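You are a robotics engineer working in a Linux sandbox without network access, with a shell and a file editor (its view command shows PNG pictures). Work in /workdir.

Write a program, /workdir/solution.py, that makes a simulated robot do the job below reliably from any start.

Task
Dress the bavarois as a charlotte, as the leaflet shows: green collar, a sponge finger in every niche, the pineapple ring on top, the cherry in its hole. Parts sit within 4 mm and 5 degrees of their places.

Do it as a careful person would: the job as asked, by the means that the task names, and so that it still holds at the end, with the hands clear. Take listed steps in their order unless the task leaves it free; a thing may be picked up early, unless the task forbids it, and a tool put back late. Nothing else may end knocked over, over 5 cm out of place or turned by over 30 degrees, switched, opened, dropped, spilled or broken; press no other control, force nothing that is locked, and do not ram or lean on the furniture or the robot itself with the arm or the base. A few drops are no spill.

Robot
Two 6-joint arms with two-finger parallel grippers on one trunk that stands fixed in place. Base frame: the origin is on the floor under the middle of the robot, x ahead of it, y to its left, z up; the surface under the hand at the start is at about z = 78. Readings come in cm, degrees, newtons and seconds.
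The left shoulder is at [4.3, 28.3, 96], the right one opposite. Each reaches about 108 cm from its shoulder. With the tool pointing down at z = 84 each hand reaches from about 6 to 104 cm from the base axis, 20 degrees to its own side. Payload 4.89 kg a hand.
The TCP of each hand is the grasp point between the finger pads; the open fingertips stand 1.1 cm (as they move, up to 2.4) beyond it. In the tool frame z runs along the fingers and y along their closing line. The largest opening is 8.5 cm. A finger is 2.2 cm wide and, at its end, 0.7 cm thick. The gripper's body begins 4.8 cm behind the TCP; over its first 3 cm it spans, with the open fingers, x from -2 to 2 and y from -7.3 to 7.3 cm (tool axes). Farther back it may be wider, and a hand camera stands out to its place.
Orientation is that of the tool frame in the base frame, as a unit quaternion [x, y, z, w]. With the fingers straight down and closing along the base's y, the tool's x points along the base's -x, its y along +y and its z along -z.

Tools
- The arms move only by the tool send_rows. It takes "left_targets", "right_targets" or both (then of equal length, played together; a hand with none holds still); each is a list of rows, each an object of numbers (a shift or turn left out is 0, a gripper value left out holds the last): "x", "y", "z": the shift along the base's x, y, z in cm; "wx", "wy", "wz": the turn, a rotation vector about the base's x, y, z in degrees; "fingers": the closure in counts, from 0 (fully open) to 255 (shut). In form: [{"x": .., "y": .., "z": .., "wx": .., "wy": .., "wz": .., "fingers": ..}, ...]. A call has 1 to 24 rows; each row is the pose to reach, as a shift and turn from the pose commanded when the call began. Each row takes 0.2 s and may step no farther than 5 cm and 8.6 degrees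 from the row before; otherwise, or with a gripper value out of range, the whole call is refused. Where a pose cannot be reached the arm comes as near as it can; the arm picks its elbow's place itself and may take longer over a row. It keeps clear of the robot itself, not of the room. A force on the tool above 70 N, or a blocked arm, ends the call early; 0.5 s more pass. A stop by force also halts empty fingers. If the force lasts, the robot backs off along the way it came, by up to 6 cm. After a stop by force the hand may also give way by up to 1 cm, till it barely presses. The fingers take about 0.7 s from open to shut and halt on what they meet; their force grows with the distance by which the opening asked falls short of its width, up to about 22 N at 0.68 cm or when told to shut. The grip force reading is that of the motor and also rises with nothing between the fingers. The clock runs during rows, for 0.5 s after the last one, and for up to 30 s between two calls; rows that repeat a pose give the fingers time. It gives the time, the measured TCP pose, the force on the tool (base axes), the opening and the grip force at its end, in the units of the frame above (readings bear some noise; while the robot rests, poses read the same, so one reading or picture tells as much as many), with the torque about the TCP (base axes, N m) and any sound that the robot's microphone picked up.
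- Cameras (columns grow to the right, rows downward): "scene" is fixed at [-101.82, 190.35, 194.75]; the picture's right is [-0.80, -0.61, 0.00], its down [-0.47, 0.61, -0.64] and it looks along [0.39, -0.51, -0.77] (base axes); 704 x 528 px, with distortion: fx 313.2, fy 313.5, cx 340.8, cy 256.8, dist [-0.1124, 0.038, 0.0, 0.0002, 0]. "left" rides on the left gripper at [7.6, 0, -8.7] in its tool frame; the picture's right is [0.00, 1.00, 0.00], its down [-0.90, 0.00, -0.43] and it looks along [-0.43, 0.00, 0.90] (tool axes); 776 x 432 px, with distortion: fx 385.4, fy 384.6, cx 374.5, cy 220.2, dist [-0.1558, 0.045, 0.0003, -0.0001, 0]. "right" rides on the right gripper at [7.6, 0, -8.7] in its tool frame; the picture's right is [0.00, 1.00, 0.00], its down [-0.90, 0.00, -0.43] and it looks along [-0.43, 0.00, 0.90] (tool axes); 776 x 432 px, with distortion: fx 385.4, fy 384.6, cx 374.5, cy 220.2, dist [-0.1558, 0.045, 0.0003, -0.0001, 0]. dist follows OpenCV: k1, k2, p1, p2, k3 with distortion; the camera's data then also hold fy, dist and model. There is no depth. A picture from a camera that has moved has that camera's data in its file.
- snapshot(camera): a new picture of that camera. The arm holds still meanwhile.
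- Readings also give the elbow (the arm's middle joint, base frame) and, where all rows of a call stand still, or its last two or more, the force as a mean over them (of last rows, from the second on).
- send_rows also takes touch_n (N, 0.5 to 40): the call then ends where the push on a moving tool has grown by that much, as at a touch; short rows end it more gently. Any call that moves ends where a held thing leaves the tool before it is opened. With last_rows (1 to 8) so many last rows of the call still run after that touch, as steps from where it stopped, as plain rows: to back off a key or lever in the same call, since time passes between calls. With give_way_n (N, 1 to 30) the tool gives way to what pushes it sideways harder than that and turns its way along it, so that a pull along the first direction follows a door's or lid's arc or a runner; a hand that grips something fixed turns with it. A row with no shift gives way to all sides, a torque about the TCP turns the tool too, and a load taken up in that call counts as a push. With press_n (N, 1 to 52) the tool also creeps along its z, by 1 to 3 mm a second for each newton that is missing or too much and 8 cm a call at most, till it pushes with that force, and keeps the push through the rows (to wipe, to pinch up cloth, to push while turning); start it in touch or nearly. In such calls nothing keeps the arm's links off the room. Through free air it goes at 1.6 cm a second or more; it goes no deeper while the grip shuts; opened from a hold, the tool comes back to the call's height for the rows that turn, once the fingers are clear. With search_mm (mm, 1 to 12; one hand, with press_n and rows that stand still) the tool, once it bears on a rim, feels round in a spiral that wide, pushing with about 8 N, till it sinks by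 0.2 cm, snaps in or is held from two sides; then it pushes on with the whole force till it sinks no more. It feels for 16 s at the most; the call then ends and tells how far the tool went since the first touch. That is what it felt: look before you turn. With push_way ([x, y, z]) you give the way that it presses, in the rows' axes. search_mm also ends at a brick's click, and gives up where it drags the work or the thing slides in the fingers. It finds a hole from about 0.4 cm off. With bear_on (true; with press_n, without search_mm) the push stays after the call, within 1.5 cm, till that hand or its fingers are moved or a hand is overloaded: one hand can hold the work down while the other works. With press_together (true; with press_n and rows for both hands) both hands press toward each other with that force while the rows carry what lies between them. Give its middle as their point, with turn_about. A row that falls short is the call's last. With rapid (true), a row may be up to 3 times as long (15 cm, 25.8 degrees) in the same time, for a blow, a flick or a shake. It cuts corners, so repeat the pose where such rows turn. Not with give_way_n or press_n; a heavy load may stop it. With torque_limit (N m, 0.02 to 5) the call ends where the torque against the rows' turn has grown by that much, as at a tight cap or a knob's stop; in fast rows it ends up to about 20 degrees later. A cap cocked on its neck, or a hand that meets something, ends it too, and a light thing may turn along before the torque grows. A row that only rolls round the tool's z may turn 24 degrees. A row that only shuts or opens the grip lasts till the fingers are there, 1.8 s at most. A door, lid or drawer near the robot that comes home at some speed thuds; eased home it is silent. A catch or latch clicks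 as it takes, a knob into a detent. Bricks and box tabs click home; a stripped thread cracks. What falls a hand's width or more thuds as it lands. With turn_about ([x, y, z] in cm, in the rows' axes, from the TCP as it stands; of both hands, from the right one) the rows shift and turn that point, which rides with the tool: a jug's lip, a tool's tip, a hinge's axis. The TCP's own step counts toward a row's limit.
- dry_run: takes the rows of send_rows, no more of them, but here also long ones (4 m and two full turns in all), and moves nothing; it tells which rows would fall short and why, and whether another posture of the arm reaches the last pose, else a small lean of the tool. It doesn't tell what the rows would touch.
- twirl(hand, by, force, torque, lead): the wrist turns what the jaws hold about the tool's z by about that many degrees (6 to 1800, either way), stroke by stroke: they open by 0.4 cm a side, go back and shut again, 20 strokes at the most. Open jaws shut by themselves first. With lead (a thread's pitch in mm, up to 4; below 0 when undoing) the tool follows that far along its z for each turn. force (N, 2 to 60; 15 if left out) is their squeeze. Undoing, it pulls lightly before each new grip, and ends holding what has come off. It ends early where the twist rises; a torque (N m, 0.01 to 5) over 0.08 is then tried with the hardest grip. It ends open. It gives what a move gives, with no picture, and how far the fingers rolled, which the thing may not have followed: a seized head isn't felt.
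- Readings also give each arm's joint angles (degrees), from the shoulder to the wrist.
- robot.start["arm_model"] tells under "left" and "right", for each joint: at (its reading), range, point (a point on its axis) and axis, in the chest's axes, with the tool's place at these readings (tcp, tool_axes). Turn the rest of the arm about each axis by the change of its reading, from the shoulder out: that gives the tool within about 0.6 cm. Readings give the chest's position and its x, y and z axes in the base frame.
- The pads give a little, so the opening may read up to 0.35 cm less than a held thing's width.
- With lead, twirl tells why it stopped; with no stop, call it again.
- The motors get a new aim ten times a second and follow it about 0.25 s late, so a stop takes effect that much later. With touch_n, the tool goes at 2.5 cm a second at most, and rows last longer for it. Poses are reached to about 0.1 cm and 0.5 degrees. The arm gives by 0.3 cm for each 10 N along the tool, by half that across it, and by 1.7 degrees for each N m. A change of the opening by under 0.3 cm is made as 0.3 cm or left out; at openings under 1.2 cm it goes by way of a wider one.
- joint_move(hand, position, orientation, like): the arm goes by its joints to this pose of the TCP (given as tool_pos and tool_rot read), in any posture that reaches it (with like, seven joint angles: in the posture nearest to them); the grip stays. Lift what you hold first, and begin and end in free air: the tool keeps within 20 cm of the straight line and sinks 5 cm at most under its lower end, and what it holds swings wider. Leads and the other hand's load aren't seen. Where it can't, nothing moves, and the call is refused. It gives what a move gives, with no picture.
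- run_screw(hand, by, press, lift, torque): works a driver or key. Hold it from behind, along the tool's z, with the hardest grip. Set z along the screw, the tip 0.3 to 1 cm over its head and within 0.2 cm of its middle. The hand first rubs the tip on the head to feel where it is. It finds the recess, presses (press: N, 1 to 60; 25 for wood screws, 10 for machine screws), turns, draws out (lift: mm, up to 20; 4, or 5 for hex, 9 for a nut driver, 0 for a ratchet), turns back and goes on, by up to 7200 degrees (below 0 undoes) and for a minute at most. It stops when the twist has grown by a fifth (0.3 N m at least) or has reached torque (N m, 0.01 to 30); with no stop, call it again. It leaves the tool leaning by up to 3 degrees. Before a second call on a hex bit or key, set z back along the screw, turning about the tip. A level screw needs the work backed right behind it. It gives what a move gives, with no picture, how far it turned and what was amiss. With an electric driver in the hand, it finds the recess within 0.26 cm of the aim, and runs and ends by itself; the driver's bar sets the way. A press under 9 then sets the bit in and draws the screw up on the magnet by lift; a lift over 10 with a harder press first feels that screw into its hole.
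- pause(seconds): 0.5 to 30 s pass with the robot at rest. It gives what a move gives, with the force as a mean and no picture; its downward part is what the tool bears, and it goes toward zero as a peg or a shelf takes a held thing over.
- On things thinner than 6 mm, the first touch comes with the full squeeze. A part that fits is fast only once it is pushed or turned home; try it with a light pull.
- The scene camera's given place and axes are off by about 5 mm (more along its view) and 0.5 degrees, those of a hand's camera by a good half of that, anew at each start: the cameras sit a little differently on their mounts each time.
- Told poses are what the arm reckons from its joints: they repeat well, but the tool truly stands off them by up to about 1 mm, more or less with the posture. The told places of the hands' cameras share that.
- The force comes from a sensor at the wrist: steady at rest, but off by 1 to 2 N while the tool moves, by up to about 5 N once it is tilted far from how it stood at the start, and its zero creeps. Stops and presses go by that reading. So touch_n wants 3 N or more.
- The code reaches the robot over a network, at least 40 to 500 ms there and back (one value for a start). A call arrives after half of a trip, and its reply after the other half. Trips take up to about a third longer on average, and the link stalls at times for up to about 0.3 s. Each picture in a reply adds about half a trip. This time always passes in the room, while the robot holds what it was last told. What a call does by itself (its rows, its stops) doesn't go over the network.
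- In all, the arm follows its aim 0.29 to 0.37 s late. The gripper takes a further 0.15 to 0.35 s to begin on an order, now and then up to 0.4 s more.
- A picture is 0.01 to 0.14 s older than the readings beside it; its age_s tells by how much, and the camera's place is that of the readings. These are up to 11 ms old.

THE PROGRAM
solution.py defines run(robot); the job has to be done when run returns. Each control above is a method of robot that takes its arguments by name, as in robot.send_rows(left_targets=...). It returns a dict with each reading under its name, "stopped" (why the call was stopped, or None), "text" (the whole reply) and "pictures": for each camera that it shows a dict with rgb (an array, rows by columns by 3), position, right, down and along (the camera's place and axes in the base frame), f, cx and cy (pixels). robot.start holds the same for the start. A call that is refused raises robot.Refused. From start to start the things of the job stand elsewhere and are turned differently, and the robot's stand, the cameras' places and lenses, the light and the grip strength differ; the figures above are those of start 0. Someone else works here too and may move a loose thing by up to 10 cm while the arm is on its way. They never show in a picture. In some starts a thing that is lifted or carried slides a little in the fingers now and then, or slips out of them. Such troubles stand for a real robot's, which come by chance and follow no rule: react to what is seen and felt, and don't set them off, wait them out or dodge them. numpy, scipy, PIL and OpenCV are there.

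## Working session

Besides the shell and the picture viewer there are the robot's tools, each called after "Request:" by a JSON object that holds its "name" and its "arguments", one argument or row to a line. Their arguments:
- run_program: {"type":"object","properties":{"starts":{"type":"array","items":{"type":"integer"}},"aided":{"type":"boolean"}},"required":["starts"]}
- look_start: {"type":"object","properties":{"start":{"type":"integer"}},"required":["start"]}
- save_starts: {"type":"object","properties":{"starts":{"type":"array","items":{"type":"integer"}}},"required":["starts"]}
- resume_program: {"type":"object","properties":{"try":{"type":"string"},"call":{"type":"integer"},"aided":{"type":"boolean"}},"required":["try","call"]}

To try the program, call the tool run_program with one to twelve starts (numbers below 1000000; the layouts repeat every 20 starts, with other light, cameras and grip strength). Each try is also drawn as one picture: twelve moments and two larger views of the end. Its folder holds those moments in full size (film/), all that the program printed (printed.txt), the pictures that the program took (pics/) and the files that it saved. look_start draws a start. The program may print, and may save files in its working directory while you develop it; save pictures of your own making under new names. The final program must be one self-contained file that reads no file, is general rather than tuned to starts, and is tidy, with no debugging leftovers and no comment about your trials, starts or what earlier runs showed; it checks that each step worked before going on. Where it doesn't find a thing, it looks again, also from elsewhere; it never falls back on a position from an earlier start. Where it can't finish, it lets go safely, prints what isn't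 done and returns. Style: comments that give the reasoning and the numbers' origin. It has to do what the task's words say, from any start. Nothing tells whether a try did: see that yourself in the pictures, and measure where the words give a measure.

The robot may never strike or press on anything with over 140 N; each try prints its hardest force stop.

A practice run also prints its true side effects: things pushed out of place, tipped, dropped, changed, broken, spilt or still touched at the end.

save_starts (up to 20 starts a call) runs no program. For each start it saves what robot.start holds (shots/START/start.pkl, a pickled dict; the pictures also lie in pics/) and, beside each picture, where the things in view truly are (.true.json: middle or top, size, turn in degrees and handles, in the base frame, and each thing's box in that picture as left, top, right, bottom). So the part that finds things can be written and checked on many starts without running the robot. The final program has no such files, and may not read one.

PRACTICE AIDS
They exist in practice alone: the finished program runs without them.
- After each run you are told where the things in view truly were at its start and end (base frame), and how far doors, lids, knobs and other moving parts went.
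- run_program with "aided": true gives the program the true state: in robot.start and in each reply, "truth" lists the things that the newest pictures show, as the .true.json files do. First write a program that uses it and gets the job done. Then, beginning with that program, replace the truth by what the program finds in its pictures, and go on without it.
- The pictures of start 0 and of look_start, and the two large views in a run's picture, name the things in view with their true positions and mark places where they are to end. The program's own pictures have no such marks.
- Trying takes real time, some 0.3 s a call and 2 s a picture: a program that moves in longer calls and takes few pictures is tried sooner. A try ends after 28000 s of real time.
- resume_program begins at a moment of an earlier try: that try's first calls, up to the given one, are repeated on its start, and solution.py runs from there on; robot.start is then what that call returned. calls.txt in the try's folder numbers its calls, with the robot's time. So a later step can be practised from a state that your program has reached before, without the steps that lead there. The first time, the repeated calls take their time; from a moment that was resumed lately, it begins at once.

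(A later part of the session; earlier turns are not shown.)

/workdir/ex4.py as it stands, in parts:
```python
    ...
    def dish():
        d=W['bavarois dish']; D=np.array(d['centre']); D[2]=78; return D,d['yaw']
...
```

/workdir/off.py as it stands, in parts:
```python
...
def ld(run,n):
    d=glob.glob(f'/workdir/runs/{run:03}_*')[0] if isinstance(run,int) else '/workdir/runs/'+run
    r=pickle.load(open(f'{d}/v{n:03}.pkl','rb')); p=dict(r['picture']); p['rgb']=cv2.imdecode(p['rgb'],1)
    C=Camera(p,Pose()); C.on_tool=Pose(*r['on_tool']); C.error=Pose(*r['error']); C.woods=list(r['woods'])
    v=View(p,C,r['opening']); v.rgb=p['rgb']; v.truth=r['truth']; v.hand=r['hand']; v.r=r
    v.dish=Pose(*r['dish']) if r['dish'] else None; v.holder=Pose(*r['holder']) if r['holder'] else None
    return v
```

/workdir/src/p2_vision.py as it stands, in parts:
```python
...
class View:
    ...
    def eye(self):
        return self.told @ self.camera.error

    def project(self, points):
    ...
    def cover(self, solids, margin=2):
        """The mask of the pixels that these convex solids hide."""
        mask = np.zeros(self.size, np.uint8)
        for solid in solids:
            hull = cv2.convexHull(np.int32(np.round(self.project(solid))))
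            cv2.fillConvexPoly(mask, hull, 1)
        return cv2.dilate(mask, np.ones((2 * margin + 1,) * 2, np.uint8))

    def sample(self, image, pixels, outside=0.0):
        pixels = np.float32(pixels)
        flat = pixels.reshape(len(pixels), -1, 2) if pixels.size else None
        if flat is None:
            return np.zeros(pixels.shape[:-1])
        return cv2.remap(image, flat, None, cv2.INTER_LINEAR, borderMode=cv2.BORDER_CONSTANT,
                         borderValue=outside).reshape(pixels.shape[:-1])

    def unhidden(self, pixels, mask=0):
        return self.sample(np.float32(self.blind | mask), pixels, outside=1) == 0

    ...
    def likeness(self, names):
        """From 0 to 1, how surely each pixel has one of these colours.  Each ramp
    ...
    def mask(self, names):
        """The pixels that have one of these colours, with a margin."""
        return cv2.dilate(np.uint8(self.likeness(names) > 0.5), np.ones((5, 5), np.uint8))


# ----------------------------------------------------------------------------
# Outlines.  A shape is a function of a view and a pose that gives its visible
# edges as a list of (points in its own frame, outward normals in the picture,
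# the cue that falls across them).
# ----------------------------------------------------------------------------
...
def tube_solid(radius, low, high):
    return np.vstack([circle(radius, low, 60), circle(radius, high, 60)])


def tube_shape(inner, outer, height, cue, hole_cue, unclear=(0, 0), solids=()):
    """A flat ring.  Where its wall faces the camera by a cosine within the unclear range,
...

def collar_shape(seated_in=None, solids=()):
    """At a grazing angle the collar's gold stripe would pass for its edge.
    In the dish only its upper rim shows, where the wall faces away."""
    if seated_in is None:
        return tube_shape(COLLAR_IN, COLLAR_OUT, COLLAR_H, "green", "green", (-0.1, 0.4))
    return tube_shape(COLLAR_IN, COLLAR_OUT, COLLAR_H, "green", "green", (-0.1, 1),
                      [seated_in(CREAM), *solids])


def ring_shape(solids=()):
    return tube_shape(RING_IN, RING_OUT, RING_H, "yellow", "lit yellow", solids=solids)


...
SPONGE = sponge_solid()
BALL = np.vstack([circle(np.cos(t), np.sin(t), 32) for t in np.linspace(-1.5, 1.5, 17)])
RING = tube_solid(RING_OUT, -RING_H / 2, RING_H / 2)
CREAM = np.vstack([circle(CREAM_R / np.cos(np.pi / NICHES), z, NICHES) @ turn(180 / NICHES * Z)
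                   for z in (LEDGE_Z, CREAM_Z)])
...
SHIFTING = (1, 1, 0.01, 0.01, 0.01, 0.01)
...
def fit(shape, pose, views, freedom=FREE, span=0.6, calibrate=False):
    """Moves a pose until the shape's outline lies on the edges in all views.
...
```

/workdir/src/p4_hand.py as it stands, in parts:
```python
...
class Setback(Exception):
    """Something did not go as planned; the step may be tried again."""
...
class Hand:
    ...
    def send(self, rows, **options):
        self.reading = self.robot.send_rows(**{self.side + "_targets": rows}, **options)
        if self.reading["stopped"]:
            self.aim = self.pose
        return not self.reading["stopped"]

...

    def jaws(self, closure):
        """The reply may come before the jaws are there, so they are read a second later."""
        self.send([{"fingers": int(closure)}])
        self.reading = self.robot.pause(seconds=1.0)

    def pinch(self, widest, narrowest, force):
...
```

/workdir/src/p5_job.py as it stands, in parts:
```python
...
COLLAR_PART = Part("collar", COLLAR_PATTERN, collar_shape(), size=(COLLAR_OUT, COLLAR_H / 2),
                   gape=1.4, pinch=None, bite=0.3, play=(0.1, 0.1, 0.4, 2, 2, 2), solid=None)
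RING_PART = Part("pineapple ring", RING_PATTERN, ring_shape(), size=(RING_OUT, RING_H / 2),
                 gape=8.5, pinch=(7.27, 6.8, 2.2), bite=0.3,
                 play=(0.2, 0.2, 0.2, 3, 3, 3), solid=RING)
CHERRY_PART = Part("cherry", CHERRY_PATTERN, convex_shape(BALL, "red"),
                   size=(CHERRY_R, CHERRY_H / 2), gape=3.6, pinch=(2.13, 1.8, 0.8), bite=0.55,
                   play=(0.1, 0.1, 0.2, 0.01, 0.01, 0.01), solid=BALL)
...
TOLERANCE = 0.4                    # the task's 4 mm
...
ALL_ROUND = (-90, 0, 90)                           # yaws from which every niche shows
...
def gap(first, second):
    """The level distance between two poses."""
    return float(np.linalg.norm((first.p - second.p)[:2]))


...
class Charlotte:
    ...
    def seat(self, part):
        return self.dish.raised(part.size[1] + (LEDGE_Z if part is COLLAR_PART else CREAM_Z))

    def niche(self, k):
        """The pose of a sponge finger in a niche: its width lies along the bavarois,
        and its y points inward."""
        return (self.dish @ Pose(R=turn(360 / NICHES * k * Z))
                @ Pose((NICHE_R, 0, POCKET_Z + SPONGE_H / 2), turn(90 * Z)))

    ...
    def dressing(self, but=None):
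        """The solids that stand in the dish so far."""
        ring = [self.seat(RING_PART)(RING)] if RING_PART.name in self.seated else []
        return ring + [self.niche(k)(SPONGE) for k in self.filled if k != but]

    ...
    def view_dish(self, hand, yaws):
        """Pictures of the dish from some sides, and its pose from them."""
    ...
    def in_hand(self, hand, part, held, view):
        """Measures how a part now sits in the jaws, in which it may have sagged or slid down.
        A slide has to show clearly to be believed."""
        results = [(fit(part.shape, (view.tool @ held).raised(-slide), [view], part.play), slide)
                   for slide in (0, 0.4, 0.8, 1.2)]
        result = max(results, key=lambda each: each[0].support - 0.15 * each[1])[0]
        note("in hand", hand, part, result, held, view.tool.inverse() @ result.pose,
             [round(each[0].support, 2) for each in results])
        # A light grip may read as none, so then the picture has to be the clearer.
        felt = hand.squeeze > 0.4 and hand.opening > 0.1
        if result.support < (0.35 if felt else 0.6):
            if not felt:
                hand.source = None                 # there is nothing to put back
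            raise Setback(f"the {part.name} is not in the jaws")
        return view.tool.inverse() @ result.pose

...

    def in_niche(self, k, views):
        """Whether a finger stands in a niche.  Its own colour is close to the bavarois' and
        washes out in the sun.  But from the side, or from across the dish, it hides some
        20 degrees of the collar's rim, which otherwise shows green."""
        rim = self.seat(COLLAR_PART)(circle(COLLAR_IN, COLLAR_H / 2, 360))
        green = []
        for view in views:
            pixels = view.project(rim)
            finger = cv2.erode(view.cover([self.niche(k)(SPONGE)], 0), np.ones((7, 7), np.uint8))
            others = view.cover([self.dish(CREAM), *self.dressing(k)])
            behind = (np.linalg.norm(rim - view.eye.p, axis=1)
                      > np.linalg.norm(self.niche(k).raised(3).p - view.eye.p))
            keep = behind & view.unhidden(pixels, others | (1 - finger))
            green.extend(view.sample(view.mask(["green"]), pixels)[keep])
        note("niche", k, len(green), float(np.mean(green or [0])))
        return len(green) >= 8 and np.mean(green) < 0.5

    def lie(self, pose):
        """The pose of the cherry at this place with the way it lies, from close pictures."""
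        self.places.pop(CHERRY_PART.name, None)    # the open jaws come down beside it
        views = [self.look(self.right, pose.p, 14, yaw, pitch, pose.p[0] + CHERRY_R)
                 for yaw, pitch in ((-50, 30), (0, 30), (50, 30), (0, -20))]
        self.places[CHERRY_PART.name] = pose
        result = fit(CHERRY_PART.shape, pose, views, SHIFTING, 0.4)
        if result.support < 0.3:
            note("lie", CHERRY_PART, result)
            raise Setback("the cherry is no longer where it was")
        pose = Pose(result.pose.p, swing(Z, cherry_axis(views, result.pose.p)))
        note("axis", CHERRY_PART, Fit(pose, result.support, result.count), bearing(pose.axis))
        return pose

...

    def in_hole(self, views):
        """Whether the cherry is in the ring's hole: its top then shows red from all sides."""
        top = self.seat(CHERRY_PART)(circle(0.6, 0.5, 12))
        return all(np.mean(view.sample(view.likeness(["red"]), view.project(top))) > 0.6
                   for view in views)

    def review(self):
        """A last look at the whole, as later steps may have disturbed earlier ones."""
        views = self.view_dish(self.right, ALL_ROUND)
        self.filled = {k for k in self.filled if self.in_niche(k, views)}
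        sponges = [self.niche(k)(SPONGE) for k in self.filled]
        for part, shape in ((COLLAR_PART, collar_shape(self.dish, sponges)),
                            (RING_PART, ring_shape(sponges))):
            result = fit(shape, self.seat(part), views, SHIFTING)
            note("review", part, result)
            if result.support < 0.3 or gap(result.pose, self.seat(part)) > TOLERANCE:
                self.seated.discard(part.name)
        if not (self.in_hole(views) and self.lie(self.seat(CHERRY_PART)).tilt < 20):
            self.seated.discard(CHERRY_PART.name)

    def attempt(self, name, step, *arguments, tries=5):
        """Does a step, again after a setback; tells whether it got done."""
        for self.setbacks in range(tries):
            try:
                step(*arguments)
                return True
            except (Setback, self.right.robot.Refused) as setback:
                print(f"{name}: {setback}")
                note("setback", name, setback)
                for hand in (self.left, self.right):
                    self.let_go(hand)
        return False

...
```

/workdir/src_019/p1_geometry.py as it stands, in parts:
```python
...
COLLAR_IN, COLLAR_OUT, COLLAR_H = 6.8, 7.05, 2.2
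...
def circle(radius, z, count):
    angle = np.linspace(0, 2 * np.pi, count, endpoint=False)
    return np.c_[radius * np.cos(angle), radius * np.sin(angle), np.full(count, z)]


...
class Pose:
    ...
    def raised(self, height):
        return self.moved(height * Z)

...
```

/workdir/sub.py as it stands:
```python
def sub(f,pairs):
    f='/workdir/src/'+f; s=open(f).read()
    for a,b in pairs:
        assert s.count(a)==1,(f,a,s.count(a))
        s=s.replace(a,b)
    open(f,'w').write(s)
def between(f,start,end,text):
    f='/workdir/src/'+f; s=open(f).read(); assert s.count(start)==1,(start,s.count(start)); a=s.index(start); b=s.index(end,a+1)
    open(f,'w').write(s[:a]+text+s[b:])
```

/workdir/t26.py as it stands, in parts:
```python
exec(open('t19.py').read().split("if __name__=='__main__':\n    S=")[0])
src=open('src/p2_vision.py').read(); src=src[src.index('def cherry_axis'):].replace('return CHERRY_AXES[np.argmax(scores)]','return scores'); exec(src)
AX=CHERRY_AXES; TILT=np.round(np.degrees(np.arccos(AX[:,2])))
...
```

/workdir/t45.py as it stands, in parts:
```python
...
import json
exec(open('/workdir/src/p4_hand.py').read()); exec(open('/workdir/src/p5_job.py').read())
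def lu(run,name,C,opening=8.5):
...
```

```bash
cd /workdir && grep -h "in hand" runs/028_*/log.txt runs/020_*/log.txt | sed -E 's/.*in hand (left|right)\(w ([0-9.]+) f ([0-9.-]+)\) ([a-z]+).* sup ([0-9.]+) n.*/\4 \3 \5/' | python -c "
import sys,numpy as np,collections
D=collections.defaultdict(list)
for l in sys.stdin:
    w=l.split(); D[w[0]].append((float(w[1]),float(w[2])))
for k,v in D.items(): v=np.array(v); print(k,len(v),'force',np.percentile(v[:,0],[0,1,10,50]),'support',np.percentile(v[:,1],[0,1,10,50]))"
python - <<'E'
from sub import *
sub('p2_vision.py',[('''        return cv2.dilate(np.uint8(self.likeness(names) > 0.5), np.ones((5, 5), np.uint8))
''','''        return cv2.dilate(np.uint8(self.likeness(names) > 0.5), np.ones((5, 5), np.uint8))

    def shows(self, name, points, hidden=0):
        """For each of these points that is in sight, whether it has that colour."""
        pixels = self.project(points)
        return list(self.sample(self.mask([name]), pixels)[self.unhidden(pixels, hidden)])
'''),
('''RING = tube_solid(''','''COLLAR_RIM = circle(COLLAR_IN, COLLAR_H / 2, 360)
RING = tube_solid('''),
('''def collar_shape(seated_in=None, solids=()):''','''def collar_shape(seated_in=None):'''),
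('''    return tube_shape(COLLAR_IN, COLLAR_OUT, COLLAR_H, "green", "green", (-0.1, 1),
                      [seated_in(CREAM), *solids])
''','''    return tube_shape(COLLAR_IN, COLLAR_OUT, COLLAR_H, "green", "green", (-0.1, 1),
                      [seated_in(CREAM)])
''')])
sub('p4_hand.py',[('''    def jaws(self, closure):
        """The reply may come before the jaws are there, so they are read a second later."""
        self.send([{"fingers": int(closure)}])
        self.reading = self.robot.pause(seconds=1.0)
''','''    def settle(self):
        """A reply may come while the jaws still move, so they are read a second later."""
        self.reading = self.robot.pause(seconds=1.0)

    def jaws(self, closure):
        self.send([{"fingers": int(closure)}])
        self.settle()
''')])
between('p5_job.py','    def in_niche(self, k, views):','    def lie(self, pose):','''    def in_niche(self, k, views):
        """Whether a finger stands in a niche.  Its own colour is close to the bavarois' and
        washes out in the sun.  But from the side, or from across the dish, it hides some
        20 degrees of the collar's rim, which otherwise shows green."""
        rim, green = self.seat(COLLAR_PART)(COLLAR_RIM), []
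        for view in views:
            finger = cv2.erode(view.cover([self.niche(k)(SPONGE)], 0), np.ones((7, 7), np.uint8))
            others = view.cover([self.dish(CREAM), *self.dressing(k)])
            behind = (np.linalg.norm(rim - view.eye.p, axis=1)
                      > np.linalg.norm(self.niche(k).raised(3).p - view.eye.p))
            green += view.shows("green", rim[behind], others | (1 - finger))
        note("niche", k, len(green), float(np.mean(green or [0])))
        return len(green) >= 8 and np.mean(green) < 0.5

''')
between('p5_job.py','    def in_hole(self, views):','    def attempt(self','''    def in_hole(self, views):
        """Whether the cherry is in the ring's hole: its top then shows red from all sides."""
        top = self.seat(CHERRY_PART)(circle(0.6, 0.5, 12))
        return all(sum(view.shows("red", top)) > 0.6 * len(top) for view in views)

    def review(self):
        """A last look at the whole, as later steps may have disturbed earlier ones."""
        views = self.view_dish(self.right, ALL_ROUND)
        self.filled = {k for k in self.filled if self.in_niche(k, views)}
        sponges = [self.niche(k)(SPONGE) for k in self.filled]
        # Between the fingers too little of the collar shows for a fit, but it has to be green.
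        green = [each for view in views
                 for each in view.shows("green", self.seat(COLLAR_PART)(COLLAR_RIM),
                                        view.cover([self.dish(CREAM), *self.dressing()]))]
        ring = fit(ring_shape(sponges), self.seat(RING_PART), views, SHIFTING)
        note("review", RING_PART, ring, len(green), float(np.mean(green or [0])))
        if sum(green) <= 0.7 * len(green):
            self.seated.discard(COLLAR_PART.name)
        if ring.support < 0.3 or gap(ring.pose, self.seat(RING_PART)) > TOLERANCE:
            self.seated.discard(RING_PART.name)
        if not (self.in_hole(views) and self.lie(self.seat(CHERRY_PART)).tilt < 20):
            self.seated.discard(CHERRY_PART.name)

''')
sub('p5_job.py',[('''        # A light grip may read as none, so then the picture has to be the clearer.
        felt = hand.squeeze > 0.4 and hand.opening > 0.1
        if result.support < (0.35 if felt else 0.6):
            if not felt:
                hand.source = None                 # there is nothing to put back
            raise Setback(f"the {part.name} is not in the jaws")
''','''        if result.support < 0.6:                   # the picture leaves doubt: ask the jaws
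            hand.settle()
            if hand.squeeze <= 0.4 or hand.opening <= 0.1:     # as empty jaws read
                hand.source = None                 # there is nothing to put back
                raise Setback(f"the {part.name} is not in the jaws")
            if result.support < 0.35:
                raise Setback(f"the {part.name} does not sit in the jaws as it was taken")
''')])
E
cat > t50.py <<'E'
from t45 import *
import t45
out=[]
def note(*w):
    if w[0]=='review': out.append((round(w[2].support,2),w[3],round(w[4],2)))
t45.note=note
for d in sorted(glob.glob('runs/028_*')+glob.glob('runs/020_*')):
    run=os.path.basename(d); N=len(glob.glob(d+'/v*.pkl')); views=[ld(run,n) for n in range(N-6,N-3)]; last=ld(run,N)
    J=Charlotte.__new__(Charlotte); J.seated={'collar','pineapple ring','cherry'}; J.filled=set(range(10)); J.dish=last.dish; J.right=None
    J.view_dish=lambda *a:views; J.lie=lambda p:p; J.review(); print(run[-3:],out[-1],len(J.filled),len(J.seated),end=' | ')
E
python t50.py
```

```text
collar 21 force [18.4  18.54 20.4  28.4 ] support [0.15  0.318 0.99  1.   ]
pineapple 21 force [0.9 1.  1.5 2.3] support [0.27  0.384 0.87  0.95 ]
sponge 200 force [1.1   1.299 1.7   2.5  ] support [0.53   0.5795 0.699  0.89  ]
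cherry 20 force [0.    0.057 0.48  0.9  ] support [0.84   0.8438 0.869  0.95  ]
t10 (0.65, 402, 1.0) 10 2 | t22 (0.62, 414, 1.0) 10 2 | rt3 (0.61, 407, 1.0) 10 2 | rt5 (0.56, 401, 1.0) 10 2 | t69 (0.64, 403, 1.0) 10 2 | rt7 (0.62, 403, 1.0) 10 2 | t70 (0.67, 398, 1.0) 10 2 | t74 (0.6, 396, 1.0) 10 2 | 115 (0.65, 401, 1.0) 10 2 | 229 (0.62, 399, 1.0) 10 2 | 230 (0.61, 403, 1.0) 10 2 | 244 (0.57, 411, 1.0) 10 2 | 245 (0.51, 397, 1.0) 10 2 | 250 (0.66, 405, 1.0) 10 2 | 255 (0.65, 373, 1.0) 10 2 | 263 (0.66, 398, 1.0) 10 2 | 264 (0.61, 403, 1.0) 10 2 | 273 (0.59, 389, 1.0) 10 2 | 284 (0.56, 405, 1.0) 10 2 | 294 (0.65, 387, 1.0) 10 2 | <string>:663: RuntimeWarning: overflow encountered in scalar add
```

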